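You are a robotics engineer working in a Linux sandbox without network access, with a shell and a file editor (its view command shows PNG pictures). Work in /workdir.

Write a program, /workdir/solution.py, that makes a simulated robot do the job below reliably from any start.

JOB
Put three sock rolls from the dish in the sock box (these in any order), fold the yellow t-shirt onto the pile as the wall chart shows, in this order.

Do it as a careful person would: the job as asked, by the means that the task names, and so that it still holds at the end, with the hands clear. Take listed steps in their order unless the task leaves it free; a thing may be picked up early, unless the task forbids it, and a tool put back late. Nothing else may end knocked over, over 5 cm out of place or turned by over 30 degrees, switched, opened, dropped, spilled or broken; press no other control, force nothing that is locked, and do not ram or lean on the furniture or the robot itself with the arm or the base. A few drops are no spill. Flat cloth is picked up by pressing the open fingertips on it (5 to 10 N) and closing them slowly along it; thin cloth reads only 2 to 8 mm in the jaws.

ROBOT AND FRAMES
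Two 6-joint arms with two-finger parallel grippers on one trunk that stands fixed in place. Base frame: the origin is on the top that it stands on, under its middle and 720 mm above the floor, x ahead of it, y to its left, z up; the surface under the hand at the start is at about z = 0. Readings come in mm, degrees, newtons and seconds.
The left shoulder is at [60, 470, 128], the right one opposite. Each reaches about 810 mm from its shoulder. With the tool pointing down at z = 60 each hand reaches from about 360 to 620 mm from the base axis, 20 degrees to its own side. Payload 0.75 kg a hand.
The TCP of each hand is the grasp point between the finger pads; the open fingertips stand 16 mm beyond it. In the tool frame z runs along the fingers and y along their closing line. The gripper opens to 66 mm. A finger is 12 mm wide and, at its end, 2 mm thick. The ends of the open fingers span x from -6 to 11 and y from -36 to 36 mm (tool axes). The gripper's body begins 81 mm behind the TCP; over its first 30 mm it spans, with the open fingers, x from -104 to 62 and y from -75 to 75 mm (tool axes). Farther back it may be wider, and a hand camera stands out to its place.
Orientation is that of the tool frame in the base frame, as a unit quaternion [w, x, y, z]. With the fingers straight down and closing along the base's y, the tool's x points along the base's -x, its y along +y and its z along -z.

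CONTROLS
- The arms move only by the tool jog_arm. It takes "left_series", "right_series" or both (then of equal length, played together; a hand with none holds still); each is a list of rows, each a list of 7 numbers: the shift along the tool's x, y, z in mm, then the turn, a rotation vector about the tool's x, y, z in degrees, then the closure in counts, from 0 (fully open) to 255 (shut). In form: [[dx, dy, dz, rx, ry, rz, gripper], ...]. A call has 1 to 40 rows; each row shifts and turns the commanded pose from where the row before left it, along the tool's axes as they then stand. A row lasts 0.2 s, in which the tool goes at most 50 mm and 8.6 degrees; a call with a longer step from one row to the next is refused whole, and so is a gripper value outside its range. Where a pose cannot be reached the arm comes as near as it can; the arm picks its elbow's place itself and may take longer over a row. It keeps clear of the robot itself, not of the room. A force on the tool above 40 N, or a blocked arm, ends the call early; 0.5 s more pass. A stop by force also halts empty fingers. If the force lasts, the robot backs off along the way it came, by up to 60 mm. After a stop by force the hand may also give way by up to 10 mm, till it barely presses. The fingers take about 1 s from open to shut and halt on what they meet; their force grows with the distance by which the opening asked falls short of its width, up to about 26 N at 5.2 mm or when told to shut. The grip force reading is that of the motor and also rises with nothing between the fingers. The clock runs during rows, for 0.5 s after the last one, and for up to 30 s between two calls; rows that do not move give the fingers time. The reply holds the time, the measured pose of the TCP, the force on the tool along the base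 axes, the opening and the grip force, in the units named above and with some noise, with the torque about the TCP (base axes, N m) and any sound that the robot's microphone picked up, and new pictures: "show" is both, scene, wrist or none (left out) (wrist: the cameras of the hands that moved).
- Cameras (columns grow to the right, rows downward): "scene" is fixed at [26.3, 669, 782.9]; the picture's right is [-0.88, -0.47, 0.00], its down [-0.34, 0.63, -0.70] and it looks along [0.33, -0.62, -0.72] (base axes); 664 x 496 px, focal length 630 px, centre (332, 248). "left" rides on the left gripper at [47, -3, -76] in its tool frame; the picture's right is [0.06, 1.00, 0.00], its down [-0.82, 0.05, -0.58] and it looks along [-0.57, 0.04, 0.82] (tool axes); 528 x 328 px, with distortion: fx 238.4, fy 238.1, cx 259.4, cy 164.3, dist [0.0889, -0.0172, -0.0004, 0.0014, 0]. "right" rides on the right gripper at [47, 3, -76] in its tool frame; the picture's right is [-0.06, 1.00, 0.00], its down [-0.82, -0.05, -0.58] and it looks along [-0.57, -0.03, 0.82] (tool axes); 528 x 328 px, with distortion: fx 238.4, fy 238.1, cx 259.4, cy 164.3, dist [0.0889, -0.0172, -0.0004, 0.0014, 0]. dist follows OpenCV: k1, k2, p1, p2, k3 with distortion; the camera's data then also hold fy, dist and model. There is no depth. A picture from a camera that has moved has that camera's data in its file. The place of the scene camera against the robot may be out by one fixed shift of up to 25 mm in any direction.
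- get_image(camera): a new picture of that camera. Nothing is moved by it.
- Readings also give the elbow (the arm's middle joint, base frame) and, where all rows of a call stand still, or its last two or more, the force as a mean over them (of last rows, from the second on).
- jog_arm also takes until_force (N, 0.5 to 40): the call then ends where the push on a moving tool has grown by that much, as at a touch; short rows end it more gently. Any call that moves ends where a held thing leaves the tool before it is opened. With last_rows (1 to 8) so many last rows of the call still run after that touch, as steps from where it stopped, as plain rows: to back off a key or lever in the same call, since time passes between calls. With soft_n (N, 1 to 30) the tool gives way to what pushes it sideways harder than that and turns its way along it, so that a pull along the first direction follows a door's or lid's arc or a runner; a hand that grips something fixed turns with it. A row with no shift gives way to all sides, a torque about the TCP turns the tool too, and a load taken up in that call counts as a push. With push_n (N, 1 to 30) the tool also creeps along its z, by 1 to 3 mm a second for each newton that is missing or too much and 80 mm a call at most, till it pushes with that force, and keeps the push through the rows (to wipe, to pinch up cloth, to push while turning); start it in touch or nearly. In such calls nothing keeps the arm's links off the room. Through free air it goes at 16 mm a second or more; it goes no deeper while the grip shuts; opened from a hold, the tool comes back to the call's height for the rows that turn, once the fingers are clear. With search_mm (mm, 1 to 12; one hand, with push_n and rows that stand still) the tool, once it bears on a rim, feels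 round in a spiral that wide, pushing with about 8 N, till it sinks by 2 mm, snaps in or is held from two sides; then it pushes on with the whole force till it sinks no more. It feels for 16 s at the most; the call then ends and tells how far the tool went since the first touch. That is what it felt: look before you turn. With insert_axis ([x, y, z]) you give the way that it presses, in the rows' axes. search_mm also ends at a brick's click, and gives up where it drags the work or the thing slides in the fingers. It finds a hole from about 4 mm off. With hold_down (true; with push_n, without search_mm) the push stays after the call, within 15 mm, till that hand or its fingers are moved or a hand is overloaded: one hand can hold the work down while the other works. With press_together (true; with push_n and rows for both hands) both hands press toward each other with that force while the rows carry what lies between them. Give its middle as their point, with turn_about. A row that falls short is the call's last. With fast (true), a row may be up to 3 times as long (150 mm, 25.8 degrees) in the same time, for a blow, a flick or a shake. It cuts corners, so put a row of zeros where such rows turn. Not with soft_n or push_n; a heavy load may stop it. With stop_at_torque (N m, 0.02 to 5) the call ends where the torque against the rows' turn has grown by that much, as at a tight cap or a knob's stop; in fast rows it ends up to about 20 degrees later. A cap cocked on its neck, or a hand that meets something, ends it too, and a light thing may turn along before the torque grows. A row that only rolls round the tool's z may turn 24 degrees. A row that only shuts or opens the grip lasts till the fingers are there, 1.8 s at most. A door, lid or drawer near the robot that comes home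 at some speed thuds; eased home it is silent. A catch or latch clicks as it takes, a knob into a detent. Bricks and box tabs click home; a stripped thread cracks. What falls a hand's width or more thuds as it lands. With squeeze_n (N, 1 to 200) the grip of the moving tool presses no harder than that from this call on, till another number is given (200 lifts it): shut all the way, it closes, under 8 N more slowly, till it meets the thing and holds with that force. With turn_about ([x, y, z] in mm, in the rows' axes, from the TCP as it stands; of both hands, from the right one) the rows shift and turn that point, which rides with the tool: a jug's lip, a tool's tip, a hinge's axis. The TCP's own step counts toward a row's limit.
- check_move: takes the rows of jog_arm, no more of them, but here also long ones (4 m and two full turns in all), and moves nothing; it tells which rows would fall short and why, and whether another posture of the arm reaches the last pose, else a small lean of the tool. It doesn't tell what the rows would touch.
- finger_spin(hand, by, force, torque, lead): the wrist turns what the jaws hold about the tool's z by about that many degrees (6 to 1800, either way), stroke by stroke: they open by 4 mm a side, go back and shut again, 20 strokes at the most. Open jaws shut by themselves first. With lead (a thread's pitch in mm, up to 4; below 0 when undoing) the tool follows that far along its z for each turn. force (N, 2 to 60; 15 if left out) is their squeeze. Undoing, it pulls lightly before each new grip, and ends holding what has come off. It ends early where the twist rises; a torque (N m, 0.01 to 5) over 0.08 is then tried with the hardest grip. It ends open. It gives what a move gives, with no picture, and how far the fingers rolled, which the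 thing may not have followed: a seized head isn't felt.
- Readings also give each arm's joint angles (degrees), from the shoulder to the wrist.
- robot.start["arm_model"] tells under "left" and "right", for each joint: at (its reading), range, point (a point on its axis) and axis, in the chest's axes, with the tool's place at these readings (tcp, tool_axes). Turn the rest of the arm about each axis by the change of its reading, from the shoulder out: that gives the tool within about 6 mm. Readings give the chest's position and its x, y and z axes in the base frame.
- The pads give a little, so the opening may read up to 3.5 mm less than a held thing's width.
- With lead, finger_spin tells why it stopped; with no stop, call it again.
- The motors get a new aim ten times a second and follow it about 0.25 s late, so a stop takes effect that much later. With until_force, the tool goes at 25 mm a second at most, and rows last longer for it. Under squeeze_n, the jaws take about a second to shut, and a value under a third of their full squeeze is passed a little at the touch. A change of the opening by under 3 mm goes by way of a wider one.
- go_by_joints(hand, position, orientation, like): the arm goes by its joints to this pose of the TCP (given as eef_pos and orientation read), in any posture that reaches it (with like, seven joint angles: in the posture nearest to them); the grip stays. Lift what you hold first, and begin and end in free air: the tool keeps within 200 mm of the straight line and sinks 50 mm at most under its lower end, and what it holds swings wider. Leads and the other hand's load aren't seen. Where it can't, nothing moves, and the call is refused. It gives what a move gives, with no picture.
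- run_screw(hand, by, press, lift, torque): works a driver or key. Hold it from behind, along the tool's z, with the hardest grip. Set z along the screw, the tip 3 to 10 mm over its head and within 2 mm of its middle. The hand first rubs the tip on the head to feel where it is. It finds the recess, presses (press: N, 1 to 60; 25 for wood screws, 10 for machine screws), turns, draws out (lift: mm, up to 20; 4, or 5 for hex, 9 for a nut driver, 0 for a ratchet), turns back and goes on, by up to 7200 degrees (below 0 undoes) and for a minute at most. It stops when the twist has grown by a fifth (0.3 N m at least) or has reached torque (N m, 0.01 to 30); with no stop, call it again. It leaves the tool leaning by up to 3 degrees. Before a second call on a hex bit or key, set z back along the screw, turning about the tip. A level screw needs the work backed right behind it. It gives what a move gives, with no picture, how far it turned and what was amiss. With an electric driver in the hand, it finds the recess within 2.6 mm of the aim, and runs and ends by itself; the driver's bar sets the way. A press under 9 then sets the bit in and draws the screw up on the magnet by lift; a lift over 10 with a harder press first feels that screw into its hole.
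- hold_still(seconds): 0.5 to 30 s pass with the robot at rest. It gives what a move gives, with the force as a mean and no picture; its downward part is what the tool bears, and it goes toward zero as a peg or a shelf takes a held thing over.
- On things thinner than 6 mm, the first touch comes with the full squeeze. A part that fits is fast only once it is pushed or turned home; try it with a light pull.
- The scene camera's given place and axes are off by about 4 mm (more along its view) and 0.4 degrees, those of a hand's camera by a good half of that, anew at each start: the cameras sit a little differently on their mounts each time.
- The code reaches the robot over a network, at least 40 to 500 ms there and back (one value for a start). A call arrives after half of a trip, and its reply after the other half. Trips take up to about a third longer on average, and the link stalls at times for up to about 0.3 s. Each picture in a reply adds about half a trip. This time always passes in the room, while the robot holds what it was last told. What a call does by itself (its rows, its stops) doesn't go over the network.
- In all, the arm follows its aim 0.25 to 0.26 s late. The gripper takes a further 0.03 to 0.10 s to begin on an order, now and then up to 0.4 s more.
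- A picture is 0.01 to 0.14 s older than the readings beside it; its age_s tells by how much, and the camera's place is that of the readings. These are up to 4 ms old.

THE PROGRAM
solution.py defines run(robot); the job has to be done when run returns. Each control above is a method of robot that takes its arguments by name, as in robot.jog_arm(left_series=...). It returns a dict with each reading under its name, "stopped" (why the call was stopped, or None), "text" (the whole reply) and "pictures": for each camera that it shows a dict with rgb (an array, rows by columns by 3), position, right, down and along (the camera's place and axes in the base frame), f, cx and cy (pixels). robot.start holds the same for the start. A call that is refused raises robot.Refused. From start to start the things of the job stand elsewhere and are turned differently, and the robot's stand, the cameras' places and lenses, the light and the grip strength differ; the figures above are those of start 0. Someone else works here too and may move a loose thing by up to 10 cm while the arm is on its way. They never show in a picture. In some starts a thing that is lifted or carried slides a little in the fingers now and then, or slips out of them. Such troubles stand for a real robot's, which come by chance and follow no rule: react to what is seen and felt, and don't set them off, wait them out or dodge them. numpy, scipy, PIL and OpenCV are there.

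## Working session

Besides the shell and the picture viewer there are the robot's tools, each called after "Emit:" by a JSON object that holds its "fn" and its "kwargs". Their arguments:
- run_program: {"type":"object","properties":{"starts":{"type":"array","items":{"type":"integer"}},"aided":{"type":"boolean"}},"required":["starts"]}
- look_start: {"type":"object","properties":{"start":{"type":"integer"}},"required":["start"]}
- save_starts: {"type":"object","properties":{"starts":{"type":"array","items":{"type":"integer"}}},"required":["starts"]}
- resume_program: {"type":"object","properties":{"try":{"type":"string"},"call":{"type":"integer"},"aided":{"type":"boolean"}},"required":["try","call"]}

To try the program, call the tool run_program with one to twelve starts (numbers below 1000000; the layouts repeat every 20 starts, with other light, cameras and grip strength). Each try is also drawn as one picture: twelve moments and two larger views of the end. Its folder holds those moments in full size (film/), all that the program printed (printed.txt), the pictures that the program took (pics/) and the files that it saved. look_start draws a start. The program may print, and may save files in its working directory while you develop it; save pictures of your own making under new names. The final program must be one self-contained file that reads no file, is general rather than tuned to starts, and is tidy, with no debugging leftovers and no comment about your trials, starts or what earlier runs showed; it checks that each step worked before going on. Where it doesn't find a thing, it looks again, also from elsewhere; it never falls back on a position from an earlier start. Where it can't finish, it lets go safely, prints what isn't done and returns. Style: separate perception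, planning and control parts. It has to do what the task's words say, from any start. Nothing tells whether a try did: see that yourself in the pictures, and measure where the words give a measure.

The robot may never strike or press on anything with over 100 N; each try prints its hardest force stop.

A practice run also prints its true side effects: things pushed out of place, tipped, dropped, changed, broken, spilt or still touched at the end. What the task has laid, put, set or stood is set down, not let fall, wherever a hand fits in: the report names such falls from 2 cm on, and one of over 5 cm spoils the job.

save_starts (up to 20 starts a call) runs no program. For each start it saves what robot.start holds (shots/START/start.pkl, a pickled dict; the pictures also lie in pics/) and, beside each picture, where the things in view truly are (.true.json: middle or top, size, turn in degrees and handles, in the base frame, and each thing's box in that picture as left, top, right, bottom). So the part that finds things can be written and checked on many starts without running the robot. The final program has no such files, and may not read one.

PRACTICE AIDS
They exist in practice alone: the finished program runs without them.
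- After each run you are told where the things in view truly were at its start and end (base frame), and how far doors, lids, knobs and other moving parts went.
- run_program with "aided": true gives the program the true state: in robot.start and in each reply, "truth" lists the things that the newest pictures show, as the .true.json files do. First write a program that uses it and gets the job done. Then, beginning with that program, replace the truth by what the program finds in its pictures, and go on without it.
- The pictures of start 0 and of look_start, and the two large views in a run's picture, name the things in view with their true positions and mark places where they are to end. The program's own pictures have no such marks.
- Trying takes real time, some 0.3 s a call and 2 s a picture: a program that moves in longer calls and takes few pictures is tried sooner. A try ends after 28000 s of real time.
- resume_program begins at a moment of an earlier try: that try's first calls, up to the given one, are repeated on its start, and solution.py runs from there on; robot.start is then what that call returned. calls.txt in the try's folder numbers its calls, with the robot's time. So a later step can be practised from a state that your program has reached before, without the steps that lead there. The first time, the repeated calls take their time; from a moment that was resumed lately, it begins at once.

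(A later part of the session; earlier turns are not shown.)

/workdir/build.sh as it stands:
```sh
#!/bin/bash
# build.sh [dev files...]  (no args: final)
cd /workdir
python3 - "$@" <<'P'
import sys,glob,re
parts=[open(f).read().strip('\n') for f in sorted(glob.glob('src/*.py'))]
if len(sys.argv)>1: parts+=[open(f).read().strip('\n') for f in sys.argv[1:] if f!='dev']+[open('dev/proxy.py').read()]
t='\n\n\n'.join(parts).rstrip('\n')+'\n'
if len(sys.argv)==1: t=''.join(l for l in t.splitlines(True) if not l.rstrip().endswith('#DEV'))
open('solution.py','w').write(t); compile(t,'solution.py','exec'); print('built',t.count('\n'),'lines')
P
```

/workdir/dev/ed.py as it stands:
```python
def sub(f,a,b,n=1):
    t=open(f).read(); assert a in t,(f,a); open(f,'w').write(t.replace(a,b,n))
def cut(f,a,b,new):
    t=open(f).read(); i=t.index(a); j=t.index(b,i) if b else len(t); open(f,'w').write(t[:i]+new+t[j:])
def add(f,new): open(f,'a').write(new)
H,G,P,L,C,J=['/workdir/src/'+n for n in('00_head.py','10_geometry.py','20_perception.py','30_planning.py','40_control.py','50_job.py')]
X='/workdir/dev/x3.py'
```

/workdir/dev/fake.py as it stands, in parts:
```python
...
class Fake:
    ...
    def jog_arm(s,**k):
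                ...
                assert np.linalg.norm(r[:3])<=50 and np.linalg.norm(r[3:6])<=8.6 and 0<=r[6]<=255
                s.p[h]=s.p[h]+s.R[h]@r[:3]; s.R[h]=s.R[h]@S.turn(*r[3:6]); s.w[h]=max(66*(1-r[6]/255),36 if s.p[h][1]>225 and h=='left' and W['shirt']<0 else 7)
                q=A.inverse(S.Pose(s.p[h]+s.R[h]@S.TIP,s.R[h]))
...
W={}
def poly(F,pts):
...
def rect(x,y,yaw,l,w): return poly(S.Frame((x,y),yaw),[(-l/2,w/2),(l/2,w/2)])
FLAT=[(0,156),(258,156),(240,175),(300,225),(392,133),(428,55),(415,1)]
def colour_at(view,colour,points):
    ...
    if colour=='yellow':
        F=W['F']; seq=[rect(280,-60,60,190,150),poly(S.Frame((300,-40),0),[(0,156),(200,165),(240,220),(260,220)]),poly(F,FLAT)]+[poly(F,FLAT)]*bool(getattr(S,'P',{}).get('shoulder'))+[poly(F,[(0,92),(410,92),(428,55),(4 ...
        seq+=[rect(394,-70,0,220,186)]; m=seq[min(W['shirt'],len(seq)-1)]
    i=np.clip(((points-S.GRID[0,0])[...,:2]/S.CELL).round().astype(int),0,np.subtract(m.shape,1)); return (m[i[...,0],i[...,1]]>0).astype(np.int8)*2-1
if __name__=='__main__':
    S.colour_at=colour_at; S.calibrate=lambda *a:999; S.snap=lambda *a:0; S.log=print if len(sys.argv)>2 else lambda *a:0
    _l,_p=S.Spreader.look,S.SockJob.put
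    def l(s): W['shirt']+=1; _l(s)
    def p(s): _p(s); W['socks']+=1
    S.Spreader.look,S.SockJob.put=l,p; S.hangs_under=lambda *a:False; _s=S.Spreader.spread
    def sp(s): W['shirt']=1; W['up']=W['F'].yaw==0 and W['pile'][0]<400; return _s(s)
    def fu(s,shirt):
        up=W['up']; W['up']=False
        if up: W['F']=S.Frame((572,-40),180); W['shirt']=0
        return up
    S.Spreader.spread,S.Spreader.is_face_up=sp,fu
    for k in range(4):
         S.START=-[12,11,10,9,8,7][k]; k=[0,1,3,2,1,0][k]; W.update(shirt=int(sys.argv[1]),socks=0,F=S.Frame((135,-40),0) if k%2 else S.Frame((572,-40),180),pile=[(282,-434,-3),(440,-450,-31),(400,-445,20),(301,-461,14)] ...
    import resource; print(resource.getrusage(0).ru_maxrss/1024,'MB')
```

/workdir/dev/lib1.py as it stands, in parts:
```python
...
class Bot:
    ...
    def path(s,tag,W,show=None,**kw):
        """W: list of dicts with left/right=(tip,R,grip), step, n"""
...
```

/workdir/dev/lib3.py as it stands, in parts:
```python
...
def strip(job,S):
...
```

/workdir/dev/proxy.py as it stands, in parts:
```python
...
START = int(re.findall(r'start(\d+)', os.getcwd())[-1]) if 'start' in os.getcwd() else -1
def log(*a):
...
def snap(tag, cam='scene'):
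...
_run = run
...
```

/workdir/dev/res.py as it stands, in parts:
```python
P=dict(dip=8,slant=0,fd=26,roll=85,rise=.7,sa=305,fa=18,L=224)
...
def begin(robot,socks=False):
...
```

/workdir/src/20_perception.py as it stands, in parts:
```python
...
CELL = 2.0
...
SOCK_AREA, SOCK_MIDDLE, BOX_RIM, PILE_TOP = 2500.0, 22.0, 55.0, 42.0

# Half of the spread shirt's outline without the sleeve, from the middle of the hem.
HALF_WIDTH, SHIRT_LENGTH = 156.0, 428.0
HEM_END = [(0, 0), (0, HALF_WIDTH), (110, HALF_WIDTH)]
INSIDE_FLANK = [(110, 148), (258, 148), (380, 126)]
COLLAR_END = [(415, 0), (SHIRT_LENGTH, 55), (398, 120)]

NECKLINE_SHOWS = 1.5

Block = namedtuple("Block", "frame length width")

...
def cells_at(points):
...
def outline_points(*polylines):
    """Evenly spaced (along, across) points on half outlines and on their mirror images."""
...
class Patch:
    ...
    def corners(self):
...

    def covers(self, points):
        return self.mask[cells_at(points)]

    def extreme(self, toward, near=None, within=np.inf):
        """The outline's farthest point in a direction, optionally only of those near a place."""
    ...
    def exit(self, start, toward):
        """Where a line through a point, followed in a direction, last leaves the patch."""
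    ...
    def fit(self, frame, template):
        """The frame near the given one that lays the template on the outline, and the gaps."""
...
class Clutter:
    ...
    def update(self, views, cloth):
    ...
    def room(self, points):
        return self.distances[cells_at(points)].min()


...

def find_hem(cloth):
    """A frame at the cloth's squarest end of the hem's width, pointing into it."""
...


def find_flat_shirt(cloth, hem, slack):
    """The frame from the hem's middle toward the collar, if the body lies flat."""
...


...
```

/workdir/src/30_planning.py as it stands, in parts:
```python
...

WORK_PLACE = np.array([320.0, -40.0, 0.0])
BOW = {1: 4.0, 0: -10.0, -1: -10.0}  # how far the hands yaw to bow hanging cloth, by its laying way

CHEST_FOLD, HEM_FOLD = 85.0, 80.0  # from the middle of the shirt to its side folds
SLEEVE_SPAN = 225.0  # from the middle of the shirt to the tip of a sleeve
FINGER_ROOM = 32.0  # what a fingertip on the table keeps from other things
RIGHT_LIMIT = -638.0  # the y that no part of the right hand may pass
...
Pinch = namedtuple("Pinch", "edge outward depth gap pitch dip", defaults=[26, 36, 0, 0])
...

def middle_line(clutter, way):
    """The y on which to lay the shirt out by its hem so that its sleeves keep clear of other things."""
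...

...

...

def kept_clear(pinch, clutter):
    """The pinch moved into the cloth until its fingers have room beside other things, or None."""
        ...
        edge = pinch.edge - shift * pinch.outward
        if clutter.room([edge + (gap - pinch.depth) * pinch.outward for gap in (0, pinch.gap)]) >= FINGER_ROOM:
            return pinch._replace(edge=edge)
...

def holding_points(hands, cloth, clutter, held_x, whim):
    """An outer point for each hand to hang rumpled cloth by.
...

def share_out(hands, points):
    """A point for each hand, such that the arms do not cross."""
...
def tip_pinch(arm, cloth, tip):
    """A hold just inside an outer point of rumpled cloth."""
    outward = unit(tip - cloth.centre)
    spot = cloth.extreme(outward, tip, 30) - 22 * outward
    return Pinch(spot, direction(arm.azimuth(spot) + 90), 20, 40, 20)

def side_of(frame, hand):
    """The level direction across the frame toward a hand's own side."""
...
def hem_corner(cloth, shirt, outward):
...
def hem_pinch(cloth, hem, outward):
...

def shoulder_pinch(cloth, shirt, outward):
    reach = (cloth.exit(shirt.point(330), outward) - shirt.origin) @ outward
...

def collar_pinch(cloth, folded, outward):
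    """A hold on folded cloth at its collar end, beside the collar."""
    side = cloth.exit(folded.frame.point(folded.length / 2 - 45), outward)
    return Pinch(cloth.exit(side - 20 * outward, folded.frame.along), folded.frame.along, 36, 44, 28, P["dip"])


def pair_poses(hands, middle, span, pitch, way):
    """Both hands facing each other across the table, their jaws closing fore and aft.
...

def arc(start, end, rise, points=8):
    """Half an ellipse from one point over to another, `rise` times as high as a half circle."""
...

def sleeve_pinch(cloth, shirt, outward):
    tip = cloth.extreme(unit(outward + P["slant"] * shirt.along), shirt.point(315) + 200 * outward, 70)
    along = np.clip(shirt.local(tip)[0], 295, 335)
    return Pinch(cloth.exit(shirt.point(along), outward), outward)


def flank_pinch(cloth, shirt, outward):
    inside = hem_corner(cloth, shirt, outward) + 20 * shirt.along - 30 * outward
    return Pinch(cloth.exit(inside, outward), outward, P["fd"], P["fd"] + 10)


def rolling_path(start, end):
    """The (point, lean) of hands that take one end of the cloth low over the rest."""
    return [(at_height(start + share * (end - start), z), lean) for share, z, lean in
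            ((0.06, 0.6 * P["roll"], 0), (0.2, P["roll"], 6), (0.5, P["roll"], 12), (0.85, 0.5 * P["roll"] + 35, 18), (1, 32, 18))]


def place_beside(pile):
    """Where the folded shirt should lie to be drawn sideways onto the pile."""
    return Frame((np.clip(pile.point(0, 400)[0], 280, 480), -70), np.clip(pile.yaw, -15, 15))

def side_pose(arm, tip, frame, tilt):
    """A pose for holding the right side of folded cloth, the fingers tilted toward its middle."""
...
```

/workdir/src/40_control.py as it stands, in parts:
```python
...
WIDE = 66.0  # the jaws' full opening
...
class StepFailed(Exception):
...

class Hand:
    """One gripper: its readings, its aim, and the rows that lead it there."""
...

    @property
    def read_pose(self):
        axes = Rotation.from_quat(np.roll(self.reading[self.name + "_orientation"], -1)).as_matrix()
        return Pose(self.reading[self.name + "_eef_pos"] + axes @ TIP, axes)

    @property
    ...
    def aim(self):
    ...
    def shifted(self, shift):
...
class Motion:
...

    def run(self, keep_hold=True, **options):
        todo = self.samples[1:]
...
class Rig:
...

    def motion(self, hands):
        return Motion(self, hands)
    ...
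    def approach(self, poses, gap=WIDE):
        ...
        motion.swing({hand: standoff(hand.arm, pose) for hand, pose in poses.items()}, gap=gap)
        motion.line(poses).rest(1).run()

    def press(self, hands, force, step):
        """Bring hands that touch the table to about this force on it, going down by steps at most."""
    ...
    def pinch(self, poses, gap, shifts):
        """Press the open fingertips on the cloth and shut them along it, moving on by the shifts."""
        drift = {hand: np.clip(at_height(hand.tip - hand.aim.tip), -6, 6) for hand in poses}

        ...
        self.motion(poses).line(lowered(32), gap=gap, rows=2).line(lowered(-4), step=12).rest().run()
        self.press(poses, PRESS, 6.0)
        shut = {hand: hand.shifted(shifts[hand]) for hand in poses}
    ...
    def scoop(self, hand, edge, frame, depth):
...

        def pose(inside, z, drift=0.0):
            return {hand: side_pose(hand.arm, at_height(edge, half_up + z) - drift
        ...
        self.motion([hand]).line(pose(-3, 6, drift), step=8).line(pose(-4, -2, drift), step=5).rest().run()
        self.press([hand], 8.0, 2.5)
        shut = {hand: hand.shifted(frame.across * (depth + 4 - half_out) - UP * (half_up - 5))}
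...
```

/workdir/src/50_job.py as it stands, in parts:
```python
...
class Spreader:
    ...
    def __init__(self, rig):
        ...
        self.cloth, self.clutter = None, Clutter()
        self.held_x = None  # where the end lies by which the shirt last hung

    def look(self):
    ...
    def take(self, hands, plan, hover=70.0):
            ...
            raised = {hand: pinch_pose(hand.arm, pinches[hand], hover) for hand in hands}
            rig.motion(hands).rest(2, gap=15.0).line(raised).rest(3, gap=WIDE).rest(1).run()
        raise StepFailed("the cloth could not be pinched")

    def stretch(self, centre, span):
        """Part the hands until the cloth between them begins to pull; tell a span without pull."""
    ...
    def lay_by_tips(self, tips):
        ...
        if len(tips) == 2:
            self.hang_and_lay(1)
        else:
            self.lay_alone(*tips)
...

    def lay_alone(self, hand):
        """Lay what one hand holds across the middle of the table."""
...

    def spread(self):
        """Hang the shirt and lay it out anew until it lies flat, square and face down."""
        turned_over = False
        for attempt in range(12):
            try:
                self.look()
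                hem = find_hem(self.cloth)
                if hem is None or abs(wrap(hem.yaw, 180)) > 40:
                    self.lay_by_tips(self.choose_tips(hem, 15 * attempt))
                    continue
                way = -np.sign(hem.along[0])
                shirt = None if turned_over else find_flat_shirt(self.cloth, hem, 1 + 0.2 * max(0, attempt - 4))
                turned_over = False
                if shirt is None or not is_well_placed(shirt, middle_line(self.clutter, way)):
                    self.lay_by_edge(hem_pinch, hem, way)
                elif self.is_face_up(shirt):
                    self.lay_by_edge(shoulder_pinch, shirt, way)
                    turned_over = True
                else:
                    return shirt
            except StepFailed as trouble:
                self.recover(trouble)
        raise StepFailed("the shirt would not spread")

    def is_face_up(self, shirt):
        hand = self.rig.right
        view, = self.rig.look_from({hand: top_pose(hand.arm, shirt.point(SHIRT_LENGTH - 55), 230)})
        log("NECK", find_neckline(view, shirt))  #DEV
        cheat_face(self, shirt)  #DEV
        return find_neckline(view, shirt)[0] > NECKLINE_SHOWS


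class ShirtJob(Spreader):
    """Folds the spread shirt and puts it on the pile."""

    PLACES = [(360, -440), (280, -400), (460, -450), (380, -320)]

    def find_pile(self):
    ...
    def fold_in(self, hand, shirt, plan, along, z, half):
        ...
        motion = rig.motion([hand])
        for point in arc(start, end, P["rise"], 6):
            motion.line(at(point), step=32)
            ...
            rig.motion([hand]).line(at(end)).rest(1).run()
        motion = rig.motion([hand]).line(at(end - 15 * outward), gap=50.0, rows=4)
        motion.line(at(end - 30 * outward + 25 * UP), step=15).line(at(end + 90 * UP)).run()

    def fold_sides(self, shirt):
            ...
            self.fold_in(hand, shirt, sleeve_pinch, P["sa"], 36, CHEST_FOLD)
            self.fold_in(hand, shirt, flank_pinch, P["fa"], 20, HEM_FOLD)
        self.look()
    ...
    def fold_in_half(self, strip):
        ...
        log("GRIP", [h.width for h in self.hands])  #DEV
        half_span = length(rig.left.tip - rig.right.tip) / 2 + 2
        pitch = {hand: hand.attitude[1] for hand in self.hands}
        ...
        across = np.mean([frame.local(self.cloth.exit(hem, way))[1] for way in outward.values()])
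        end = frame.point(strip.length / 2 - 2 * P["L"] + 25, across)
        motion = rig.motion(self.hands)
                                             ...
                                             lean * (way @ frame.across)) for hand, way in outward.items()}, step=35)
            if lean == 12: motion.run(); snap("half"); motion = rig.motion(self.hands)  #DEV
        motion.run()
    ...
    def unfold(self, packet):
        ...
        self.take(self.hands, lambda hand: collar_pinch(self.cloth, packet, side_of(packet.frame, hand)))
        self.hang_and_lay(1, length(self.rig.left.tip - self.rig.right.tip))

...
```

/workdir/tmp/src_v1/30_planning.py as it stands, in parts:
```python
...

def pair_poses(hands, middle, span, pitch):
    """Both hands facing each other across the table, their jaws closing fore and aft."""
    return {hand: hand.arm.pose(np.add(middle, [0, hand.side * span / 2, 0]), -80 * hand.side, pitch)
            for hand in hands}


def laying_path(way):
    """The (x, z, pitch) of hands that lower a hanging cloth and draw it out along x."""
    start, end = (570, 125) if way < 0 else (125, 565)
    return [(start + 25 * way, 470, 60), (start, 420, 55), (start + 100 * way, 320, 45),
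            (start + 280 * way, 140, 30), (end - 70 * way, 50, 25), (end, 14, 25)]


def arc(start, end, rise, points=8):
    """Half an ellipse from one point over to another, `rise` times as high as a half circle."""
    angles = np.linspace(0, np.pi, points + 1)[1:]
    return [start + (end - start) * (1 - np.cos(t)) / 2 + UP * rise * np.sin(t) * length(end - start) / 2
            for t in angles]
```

```bash
cd /workdir && cp -r src tmp/src_v4 && python3 - <<'E'
import sys; sys.path.insert(0,'dev')
from ed import *
# ---------- perception
sub(P,'''COLLAR_END = [(415, 0), (SHIRT_LENGTH, 55), (398, 120)]
''','''COLLAR_END = [(415, 0), (SHIRT_LENGTH, 55), (398, 120)]
SLEEVE_TIP = (325, 232)
HALF_SHIRT = np.array([(0, 0), (0, HALF_WIDTH), (245, HALF_WIDTH), (245, 182), SLEEVE_TIP, (392, 133),
                       (SHIRT_LENGTH, 55), (415, 0)])
''')
sub(P,"# Half of the spread shirt's outline without the sleeve, from the middle of the hem.","# The spread shirt's outline on one side, along and across from the middle of the hem.")
cut(P,"def find_hem(","def find_flat_shirt(",'''def find_lie(cloth):
    """The frame of the whole shirt that contains the cloth and shares most of its outline."""
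    corner = np.array([-400, -600])
    polygon = (np.r_[HALF_SHIRT, HALF_SHIRT[::-1] * [1, -1]] - corner) / CELL
    inside = cv2.fillPoly(np.zeros((600, 600), np.uint8), [polygon[:, ::-1].astype(np.int32)], 1)
    depth, distance = (CELL * cv2.distanceTransform(mask, cv2.DIST_L2, 5) for mask in (inside, 1 - inside))
    merit = np.exp(-((depth + distance) / 11) ** 2) - np.clip((distance - 8) / 20, 0, 1.5)
    centres = np.stack(np.meshgrid(range(110, 350, 8), range(-96, 97, 8)), -1).reshape(-1, 1, 2)
    fits = []
    for frame in (Frame(cloth.centre, yaw) for yaw in range(0, 360, 6)):
        cells = np.clip((np.transpose(frame.local(cloth.outline[::6])) + centres - corner) / CELL, 0, 599)
        merits = merit[tuple(cells.astype(int).T)].mean(0)
        fits.append((merits.max(), Frame(frame.point(*-centres[merits.argmax(), 0]), frame.yaw)))
    return max(fits, key=lambda fit: fit[0])[1]


def find_hem(cloth):
    """A frame at a square end of the hem's width that faces the robot, pointing into the cloth."""
    best, least = None, 6.5
    for a, b in combinations(cloth.corners() if cloth.area > 65000 else [], 2):
        frame = Frame((a + b) / 2, wrap(heading(b - a) + 90, 180))
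        if (abs(length(b - a) - 2 * HALF_WIDTH) < 50 and abs(frame.yaw) < 40
                and frame.local(cloth.outline)[0].min() > -45):
            frame, gaps = cloth.fit(frame, outline_points(HEM_END))
            if gaps.mean() < least:
                best, least = frame, gaps.mean()
    log("hem", best and (round(least, 1), best.origin, round(best.yaw)), cloth.area)  #DEV
    return best


''')
sub(P,"        return self.distances[cells_at(points)].min()","        return self.distances[cells_at(points)]")
sub(P,'''    def covers(self''','''    def covers(self''')
# ---------- planning
cut(L,"WORK_PLACE =","FINGER_ROOM =",'''WORK_PLACE = np.array([320.0, -40.0, 0.0])
OPEN_AREA = 55000.0  # cloth that covers less of the table is a heap
WIDEST_SPAN, SAFE_SPAN = 420.0, 270.0  # what the two sleeves allow, and what any two corners do

CHEST_FOLD, HEM_FOLD = 87.0, 82.0  # from the middle of the shirt to its side folds
''')
cut(L,"def middle_line(","def kept_clear(",'''def middle_line(clutter):
    """The y on which to lay the shirt out so that its sleeves keep clear of other things."""
    def room(y):
        tips = [(x, y + side * 225) for x in (435, 485) for side in (1, -1)]
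        return min(FINGER_ROOM + 15, clutter.room(tips).min())

    return max(np.arange(-20.0, -90, -5), key=room)


def is_well_placed(shirt, clutter):
    return abs(shirt.yaw) < 10 and length(shirt.point(SHIRT_LENGTH / 2) - [360, middle_line(clutter), 0]) < 55


''')
sub(L,"for gap in (0, pinch.gap)]) >= FINGER_ROOM","for gap in (0, pinch.gap)]).min() >= FINGER_ROOM")
cut(L,"def holding_points(","def share_out(",'''def nearest_hold(arm, cloth, clutter, point):
    """The point of the outline nearest to the given one where the arm has reach and room, or None."""
    points = cloth.outline
    outward = points - cloth.centre
    spots = points - TIP_INSET * outward / np.linalg.norm(outward, axis=1, keepdims=True)
    points = points[(np.linalg.norm(spots - at_height(arm.shoulder), axis=1) < 690) & (spots[:, 0] > 110)
                    & (spots[:, 0] < 595) & (clutter.room(spots) > FINGER_ROOM + 20)]
    return points[np.linalg.norm(points - point, axis=1).argmin()] if len(points) else None


def holds_near(hands, cloth, clutter, points):
    """For each hand an outer point of the cloth near one of the two given, or None."""
    tips = {hand: nearest_hold(hand.arm, cloth, clutter, point) for hand, point in share_out(hands, points).items()}
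    a, b = tips.values()
    return tips if a is not None and b is not None and length(b - a) > 150 else None


def holds_on_heap(hands, cloth, clutter, whim):
    """Two far corners of a heap, not both at the far end, where the last holds come to lie."""
    def merit(tips):
        a, b = tips.values()
        span = length(b - a)
        return min(span, WIDEST_SPAN - span / 3) - 200 * (min(a[0], b[0]) > 440) + whim * np.random.random()

    choices = (holds_near(hands, cloth, clutter, pair) for pair in combinations(cloth.corners(), 2))
    return max(filter(None, choices), key=merit, default=None)


def both_sides(frame, along, across):
    return [frame.point(along, across), frame.point(along, -across)]


''')
sub(L,"- 22 * outward\n","- TIP_INSET * outward\n")
sub(L,"FINGER_ROOM = 32.0","TIP_INSET = 22.0  # how far inside an outer point the cloth is pinched\nFINGER_ROOM = 32.0")
cut(L,"def shoulder_pinch(","def collar_pinch(","")
sub(L,'36, 44, 28, P["dip"])','41, 50, 28, 6)')
cut(L,"def pair_poses(","def arc(",'''def pair_poses(hands, middle, span, pitch):
    """Both hands facing each other across the table, their jaws closing fore and aft.

    They bow the cloth a little, so that its sides curl toward the table when it is drawn to the robot.
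    """
    return {hand: hand.arm.pose(np.add(middle, [0, hand.side * span / 2, 0]), -80 * hand.side, pitch)
            for hand in hands}


def laying_path(way):
    """The (x, z, pitch) of hands that lower a hanging cloth and draw it out along x."""
    start, end = (575, 158) if way < 0 else (125, 552)
    return [(start + 25 * way, 470, 60), (start, 420, 55), (start + 100 * way, 320, 45),
            (start + 280 * way, 140, 30), (end - 70 * way, 50, 25), (end, 14, 25)]


def quarter_turn_path():
    """The (middle, heading from the right hand to the left, pitch) that sets hanging cloth down crosswise."""
    return [((360, -50, 300), 90, 40), ((335, -70, 380), 120, 55), ((335, -100, 380), 150, 55),
            ((335, -140, 350), 180, 55), ((335, -120, 200), 183, 40), ((335, -50, 60), 185, 25),
            ((335, -10, 14), 185, 20)]


''')
cut(L,"def sleeve_pinch(","def place_beside(",'''def sleeve_pinch(cloth, shirt, outward):
    return Pinch(cloth.exit(shirt.point(P["sa"]), outward), outward)


def flank_pinch(cloth, shirt, outward):
    inside = hem_corner(cloth, shirt, outward) + 20 * shirt.along - 30 * outward
    return Pinch(cloth.exit(inside, outward), outward, 22, 32)


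def rolling_path(start, end):
    """The (point, lean) of hands that take one end of the cloth low over the rest."""
    return [(at_height(start + share * (end - start), z), lean) for share, z, lean in
            ((0.06, 55, 0), (0.2, 90, 4), (0.5, P["roll"], 8), (0.85, 0.5 * P["roll"] + 35, 11), (0.96, 58, 12), (1, 32, 12))]


''')
sub(L,"280, 480), -70)","280, 410), -70)")
# ---------- control
sub(C,'''    @property
    def read_pose''','''    def trim(self):
        """At rest in free air, put what the hand is off its aim down to the commanded pose."""
        implied = self.arm.forward(self.arm.inverse(self.read_pose) + self.lag())
        turned = length(turn_between(implied.axes, self.command.axes)) > 1.8
        self.command = implied if turned else Pose(implied.tip, self.command.axes)

    @property
    def read_pose''')
sub(C,'''        motion.line(poses).rest(1).run()

    def press''','''        motion.line(poses).settle()

    def press''')
sub(C,'''    def run(self, keep_hold''','''    def settle(self):
        """Run a path that ends in free air, and trim the hands there."""
        self.rest(1).run()
        for hand in self.samples[-1]:
            hand.trim()

    def run(self, keep_hold''')
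cut(C,"        drift = {hand: np.clip(at_height","        self.press(poses, PRESS",'''        above = {hand: Pose(pose.tip + 32 * UP, pose.axes) for hand, pose in poses.items()}
        down = {hand: pressing(hand.arm, pose, gap) for hand, pose in poses.items()}
        self.motion(poses).line(above, gap=gap, rows=2).line(down, step=12).rest().run()
''')
sub(C,'''class Hand:''','''def pressing(arm, pose, gap):
    """The aim at which open fingertips press lightly at a pose; a stretched arm gives more."""
    lowest_corner = np.abs(pose.axes[2, :2]) @ [8.5, gap / 2]
    give = 9 * (length((pose.tip - arm.shoulder)[:2]) / 650) ** 2
    return Pose(pose.tip + (lowest_corner + 1 - give) * UP, pose.axes)


class Hand:''')
cut(C,"        def pose(inside, z, drift","        self.press([hand], 8.0",'''        def pose(inside, z):
            tip = at_height(edge, half_up + z) + frame.across * (half_out + inside)
            return {hand: side_pose(hand.arm, tip, frame, tilt)}

        self.approach(pose(-16, 45), gap=gap)
        self.motion([hand]).line(pose(-10, 16), step=14).settle()
        self.motion([hand]).line(pose(-3, 6), step=8).line(pose(-4, -2), step=5).rest().run()
''')
# ---------- job
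sub(J,"        self.held_x = None  # where the end lies by which the shirt last hung\n","        self.heap_span = WIDEST_SPAN  # how far to stretch two holds on a heap\n")
sub(J,".rest(3, gap=WIDE).rest(1).run()",".rest(3, gap=WIDE).settle()")
cut(J,"    def stretch(","    def lay_alone(",'''    def take_tips(self, tips):
        self.take(list(tips), lambda hand: tip_pinch(hand.arm, self.cloth, tips[hand]), hover=130.0)

    def lifted(self):
        """A motion that begins by lifting what both hands hold."""
        return self.rig.motion(self.hands).line(
            {hand: hand.arm.pose(at_height(hand.aim.tip, 80), *hand.attitude) for hand in self.hands})

    def hang_and_lay(self, way, least_span=0.0):
        """Lift the cloth with both hands, stretch it, and lay it out a way along x."""
        rig, hands, motion = self.rig, self.hands, self.lifted()
        x, y = np.clip((rig.left.tip[0] + rig.right.tip[0]) / 2, 280, 400), middle_line(self.clutter)
        first = min(rig.span, WIDEST_SPAN)
        span = max(first, least_span)
        motion.line(pair_poses(hands, (x, y, 300), first, 40)).line(pair_poses(hands, (x, y, 490), first, 60))
        motion.line(pair_poses(hands, (x, y, 490), span, 60), step=12)
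        for x, z, pitch in laying_path(way):
            motion.line(pair_poses(hands, (x, y, z), span, pitch))
        motion.run()
        rig.let_go({hand: np.array([11.0 * way, 0, 0]) for hand in hands})

    def lay_by_hem(self, hem):
        pinches = self.take(self.hands, lambda hand: hem_pinch(self.cloth, hem, side_of(hem, hand)))
        self.hang_and_lay(-1, length(np.subtract(*(pinch.edge for pinch in pinches.values()))) + 6)

    def lay_by_points(self, points, way):
        tips = holds_near(self.hands, self.cloth, self.clutter, points)
        if tips is None:
            return self.fetch()
        self.take_tips(tips)
        return self.hang_and_lay(way)

    def open_heap(self, whim):
        tips = holds_on_heap(self.hands, self.cloth, self.clutter, whim)
        if tips is None:
            return self.fetch()
        self.take_tips(tips)
        span, self.heap_span = self.heap_span, SAFE_SPAN
        return self.hang_and_lay(1, span)

    def turn_over(self, shirt):
        """Hang the shirt by its sleeves, set it down crosswise, change hands and lay it out again."""
        rig, hands = self.rig, self.hands
        tips = holds_near(hands, self.cloth, self.clutter, both_sides(shirt, *SLEEVE_TIP))
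        if tips is None:
            raise StepFailed("the sleeves are out of reach")
        self.take_tips(tips)
        motion = self.lifted()
        for middle, angle, pitch in quarter_turn_path():
            ends = {hand: middle + direction(angle) * hand.side * min(rig.span, 370) / 2 for hand in hands}
            motion.line({hand: hand.arm.pose(end, hand.arm.azimuth(end), pitch) for hand, end in ends.items()})
        motion.run()
        rig.let_go(dict.fromkeys(hands, np.zeros(3)))
        self.look()
        self.take_tips({hand: self.cloth.extreme(direction(angle + 180) * hand.side, ends[other], 70)
                        for hand, other in permutations(hands)})
        self.hang_and_lay(1, min(length(np.subtract(*tips.values())) - 2 * TIP_INSET, 370))

    def fetch(self):
        """Bring the cloth to the middle of the table with one hand."""
        hand = self.rig.left if self.cloth.centre[1] > 0 else self.rig.right
        tip = nearest_hold(hand.arm, self.cloth, self.clutter, WORK_PLACE)
        if tip is None:
            return self.take_off(Frame(self.cloth.centre, 0))
        self.take_tips({hand: tip})
        return self.lay_alone(hand)

    def take_off(self, spot):
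        """Lift the cloth off the pile and lay it on the table."""
        rig, hand = self.rig, self.rig.right
        for gap, angle in ((44, 0), (56, 60), (WIDE, 0)):
            pose = hand.arm.pose(spot.point(0, 0, PILE_TOP + 6), hand.arm.easy_yaw(spot.origin, spot.yaw + angle))
            rig.approach({hand: Pose(pose.tip + 70 * UP, pose.axes)})
            rig.pinch({hand: pose}, gap, {hand: np.zeros(3)})
            rig.motion([hand]).line({hand: hand.shifted(40 * UP)}, step=14).run(keep_hold=False)
            if hand.holds:
                return self.lay_alone(hand)
        raise StepFailed("the cloth could not be pinched")

''')
sub(J,"        self.held_x = None\n","")
cut(J,"    def spread(","    def is_face_up(",'''    def spread(self):
        """Hang the shirt by its sleeves and by its hem in turn until it lies flat, square and face down."""
        hold = None
        for attempt in range(16):
            last, hold = hold, None
            try:
                self.look()
                hem = find_hem(self.cloth)
                shirt = last == "hem" and hem and find_flat_shirt(self.cloth, hem, 1 + 0.1 * max(0, attempt - 6))
                if shirt and self.is_face_up(shirt):
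                    self.turn_over(shirt)
                    hold = "sleeves"
                elif shirt and is_well_placed(shirt, self.clutter):
                    return shirt
                else:
                    hold = self.lay_anew(hem, last, 8 * attempt)
            except StepFailed as trouble:
                self.recover(trouble)
        raise StepFailed("the shirt would not spread")

    def lay_anew(self, hem, last, whim):
        """Hang the shirt by other points than the last ones, lay it out, and tell by which."""
        if hem and last != "hem":
            self.lay_by_hem(hem)
            return "hem"
        if self.cloth.area < OPEN_AREA:
            self.open_heap(whim)
            return None
        lie = hem or find_lie(self.cloth)
        log("LIE", lie.origin, round(lie.yaw))  #DEV
        if last == "sleeves" and abs(lie.yaw) < 50:
            self.lay_by_points(both_sides(lie, 0, HALF_WIDTH), -1)
            return "hem"
        self.lay_by_points(both_sides(lie, *SLEEVE_TIP), 1)
        return "sleeves"

''')
sub(C,'''    def motion(self, hands):''','''    @property
    def span(self):
        return length(self.left.tip - self.right.tip)

    def motion(self, hands):''')
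sub(J,"half_span = length(rig.left.tip - rig.right.tip) / 2 + 2","half_span = rig.span / 2 + 3")
sub(J,'arc(start, end, P["rise"], 6)','arc(start, end, 0.55, 6)')
sub(J,'''        motion = rig.motion([hand]).line(at(end - 15 * outward), gap=50.0, rows=4)
        motion.line(at(end - 30 * outward + 25 * UP), step=15).line(at(end + 90 * UP)).run()''','''        if z > 25 and P["low"]: end = end - 14 * UP - 5 * outward; rig.motion([hand]).line(at(end)).line(at(end - 13 * outward), gap=26.0, rows=3).line(at(end - 38 * outward), step=12).line(at(end - 38 * outward + 90 * UP)).run(); return  #DEV
        motion = rig.motion([hand]).line(at(end - 15 * outward), gap=50.0, rows=4)
        motion.line(at(end - 30 * outward + 25 * UP), step=15).line(at(end + 90 * UP)).run()''')
sub(J,'flank_pinch, P["fa"], 20','flank_pinch, 16, 20')
sub(J,'frame.point(strip.length / 2 - 2 * P["L"] + 25, across)','frame.point(P["v"] - strip.length / 2, across)')
sub(J,'if lean == 12:','if lean == 8:')
cut(J,"        self.hang_and_lay(1, length(self.rig.left.tip",None,"        self.hang_and_lay(1)\n")
E
cat > dev/x8.py <<'E'
def pat(job,K):
    rig=job.rig; h=rig.right; F=K.frame; yaw=h.arm.easy_yaw(F.origin,F.yaw+90); at=lambda a,c,z:{h:h.arm.pose(F.point(a,c*(K.width/2-30),z),yaw)}
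    rig.approach(at(-55,-1,70),gap=50); m=rig.motion([h])
    for a,c in((-55,-1),(35,-1),(35,1),(-55,1)): m.line(at(a,c,62)).line(at(a,c,6),step=20).rest(2).line(at(a,c,62),step=25)
    m.run()
class Out(Exception): pass
def limit(robot,job,t):
    _l=job.look
    def look():
        _l()
        if START<0 or robot.last['time_s']>t: raise Out()
    job.look=look
def run(robot):
    job=begin(robot); k=abs(START)//20
    P.update(roll=[95,120][k%2],sa=[315,340][k//2%2],low=k//4%2 if k%12<8 else k%2,v=25); log('P',0,*[f'{a}={P[a]}' for a in('roll','sa','low','v')])
    try:
        K=job.fold_in_half(job.fold_sides(job.spread())); pile=job.find_pile(); K=job.line_up(K,pile); K=job.inspect(K.frame,0)
        job.stack(K,pile.frame); K=job.inspect(pile.frame,PILE_TOP); snap('end'); log('RESULT',np.array([*pile.frame.local(K.frame.origin),wrap(K.frame.yaw-pile.frame.yaw)]))
        if START>=0 and robot.last['time_s']>400: return
        limit(robot,job,470); job.take_off(Frame(K.frame.point(35),K.frame.yaw)); job.spread()
    except StepFailed as t: job.recover(t); snap('end')
    except Out: pass
E
cat > dev/fakemain.py <<'E'
E
python3 - <<'E'
t=open('/workdir/dev/fake.py').read()
i=t.index("        F=W['F']; seq="); j=t.index("    i=np.clip(((points")
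t=t[:i]+'''        F=W['F']; m={'heap':lambda:rect(280,-60,60,190,150),'ss':lambda:poly(S.Frame((280,-40),0),[(0,156),(200,165),(240,220),(260,220)]),'flat':lambda:poly(F,FLAT),
            'cross':lambda:poly(S.Frame((335,-200),95),[(0,150),(140,150),(170,205),(210,205)]),'strip':lambda:poly(F,[(0,92),(410,92),(428,55),(415,1)]),'packet':lambda:poly(F,[(-15,92),(207,92)]),'ready':lambda:rect(*W['goal'],220,186),'piled':lambda:rect(*W['pile'],220,186)}[W['s']]()
'''+t[j:]
t=t.replace("W['shirt']<0","W['socks']<3 and not W['began']")
i=t.index("if __name__")
t=t[:i]+'''if __name__=='__main__':
    S.colour_at=colour_at; S.calibrate=lambda *a:5000; S.snap=lambda *a:0; S.log=print if len(sys.argv)>1 else lambda *a:a[0]=='TROUBLE' and print(*a)
    S.hangs_under=lambda *a:False; S.find_heights=lambda *a:np.full(9,25.); S.find_neckline=lambda *a:(3,0)
    def after(c,n,f,first=False):
        o=getattr(c,n)
        def g(s,*a,**k):
            if first: f(*a)
            r=o(s,*a,**k)
            if not first: f(*a)
            return r
        setattr(c,n,g)
    after(S.SockJob,'put',lambda:W.update(socks=W['socks']+1)); after(S.Spreader,'spread',lambda:W.update(began=1),1)
    after(S.Spreader,'hang_and_lay',lambda way,*a:W.update(s='flat' if way<0 else 'ss')); after(S.Spreader,'turn_over',lambda *a:W.update(s='cross',up=0),1)
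    after(S.ShirtJob,'fold_in',lambda h,sh,pl,*a:W.update(s='strip' if h.side>0 and pl is S.flank_pinch else 'flat')); after(S.Rig,'withdraw',lambda *a:W.update(s={'strip':'packet','ready':'piled'}.get(W['s'],W['s'])))
    after(S.ShirtJob,'slide',lambda f,g:W.update(s='ready',goal=(*g.origin[:2],g.yaw)),1); after(S.Spreader,'lay_alone',lambda *a:W.update(s='heap'))
    S.Spreader.is_face_up=lambda *a:W['up']
    for k in range(4):
         S.START=-20*k-20; W.update(s='heap',began=0,up=k%2,socks=0,F=S.Frame((138,[-20,-50,-80,-65][k]),0),pile=[(282,-434,-3),(440,-450,-31),(400,-445,20),(301,-461,14)][k]); t=time.time(); f=Fake(); S._run(f); print(k,W['s'],'sim',f.t,'cpu',time.time()-t)
'''
open('/workdir/dev/fake.py','w').write(t)
E
rm dev/fakemain.py; ./build.sh dev/res.py dev/x8.py && python3 dev/fake.py 2>&1 | tail -40
```

```text
built 1655 lines
0 heap sim 277.8 cpu 3.512979745864868
1 heap sim 368.1999999999997 cpu 4.9328718185424805
TROUBLE the shirt would not spread
2 flat sim 516.3999999999996 cpu 8.123584985733032
  NEAR 6 withdraw g stack [209.3 242.5 622.3] [ 328.  -551.3  165.1]
3 heap sim 373.1999999999997 cpu 4.891392946243286
```

```bash
cd /workdir && wc -l src/*.py dev/x8.py dev/res.py && cat dev/x8.py dev/res.py
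```

```text
   14 src/00_head.py
  136 src/10_geometry.py
  461 src/20_perception.py
  217 src/30_planning.py
  293 src/40_control.py
  425 src/50_job.py
   22 dev/x8.py
   20 dev/res.py
 1588 total
def pat(job,K):
    rig=job.rig; h=rig.right; F=K.frame; yaw=h.arm.easy_yaw(F.origin,F.yaw+90); at=lambda a,c,z:{h:h.arm.pose(F.point(a,c*(K.width/2-30),z),yaw)}
    rig.approach(at(-55,-1,70),gap=50); m=rig.motion([h])
    for a,c in((-55,-1),(35,-1),(35,1),(-55,1)): m.line(at(a,c,62)).line(at(a,c,6),step=20).rest(2).line(at(a,c,62),step=25)
    m.run()
class Out(Exception): pass
def limit(robot,job,t):
    _l=job.look
    def look():
        _l()
        if START<0 or robot.last['time_s']>t: raise Out()
    job.look=look
def run(robot):
    job=begin(robot); k=abs(START)//20
    P.update(roll=[95,120][k%2],sa=[315,340][k//2%2],low=k//4%2 if k%12<8 else k%2,v=25); log('P',0,*[f'{a}={P[a]}' for a in('roll','sa','low','v')])
    try:
        K=job.fold_in_half(job.fold_sides(job.spread())); pile=job.find_pile(); K=job.line_up(K,pile); K=job.inspect(K.frame,0)
        job.stack(K,pile.frame); K=job.inspect(pile.frame,PILE_TOP); snap('end'); log('RESULT',np.array([*pile.frame.local(K.frame.origin),wrap(K.frame.yaw-pile.frame.yaw)]))
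        if START>=0 and robot.last['time_s']>400: return
        limit(robot,job,470); job.take_off(Frame(K.frame.point(35),K.frame.yaw)); job.spread()
    except StepFailed as t: job.recover(t); snap('end')
    except Out: pass
P=dict(dip=8,slant=0,fd=26,roll=85,rise=.7,sa=305,fa=18,L=224)
def cheat_face(job,shirt):
    if START<0: return True
    S=job.rig.robot.truth.get('small yellow t-shirt')
    if S: c=np.array(S['own_corners']); log('FACEDOWN',np.cross(S['neck']-c[0],c[1]-c[0])[2]>0,*shirt.origin[:2].round(1),round(shirt.yaw,1))
def save_state(arms):
    if START>=0: pickle.dump({'arms':[np.r_[a.offsets,a.camera_error,a.table_tint] for a in arms]},open('state.pkl','wb'))
def restore(robot,src):
    rig=Rig(robot); st=pickle.load(open('/workdir/runs/'+src+'/state.pkl','rb'))
    if START>=0: pickle.dump(st,open('state.pkl','wb'))
    for h,v in zip(rig.hands,st['arms']): h.arm.offsets,h.arm.camera_error,h.arm.table_tint=v[:6],v[6:12],v[12:]
    return ShirtJob(rig)
def begin(robot,socks=False):
    rig=Rig(robot); views=[]
    for q in SURVEY+[OVERVIEW]: views+=rig.look_from(rig.postures(q))
    arms=[h.arm for h in rig.hands]; log('calib',calibrate(views,arms),*[np.r_[a.offsets,a.camera_error] for a in arms])
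    for a in arms: learn_table_tint(views,a)
    save_state(arms)
    if socks: log('SOCKS',SockJob(rig).run())
    return ShirtJob(rig)
```

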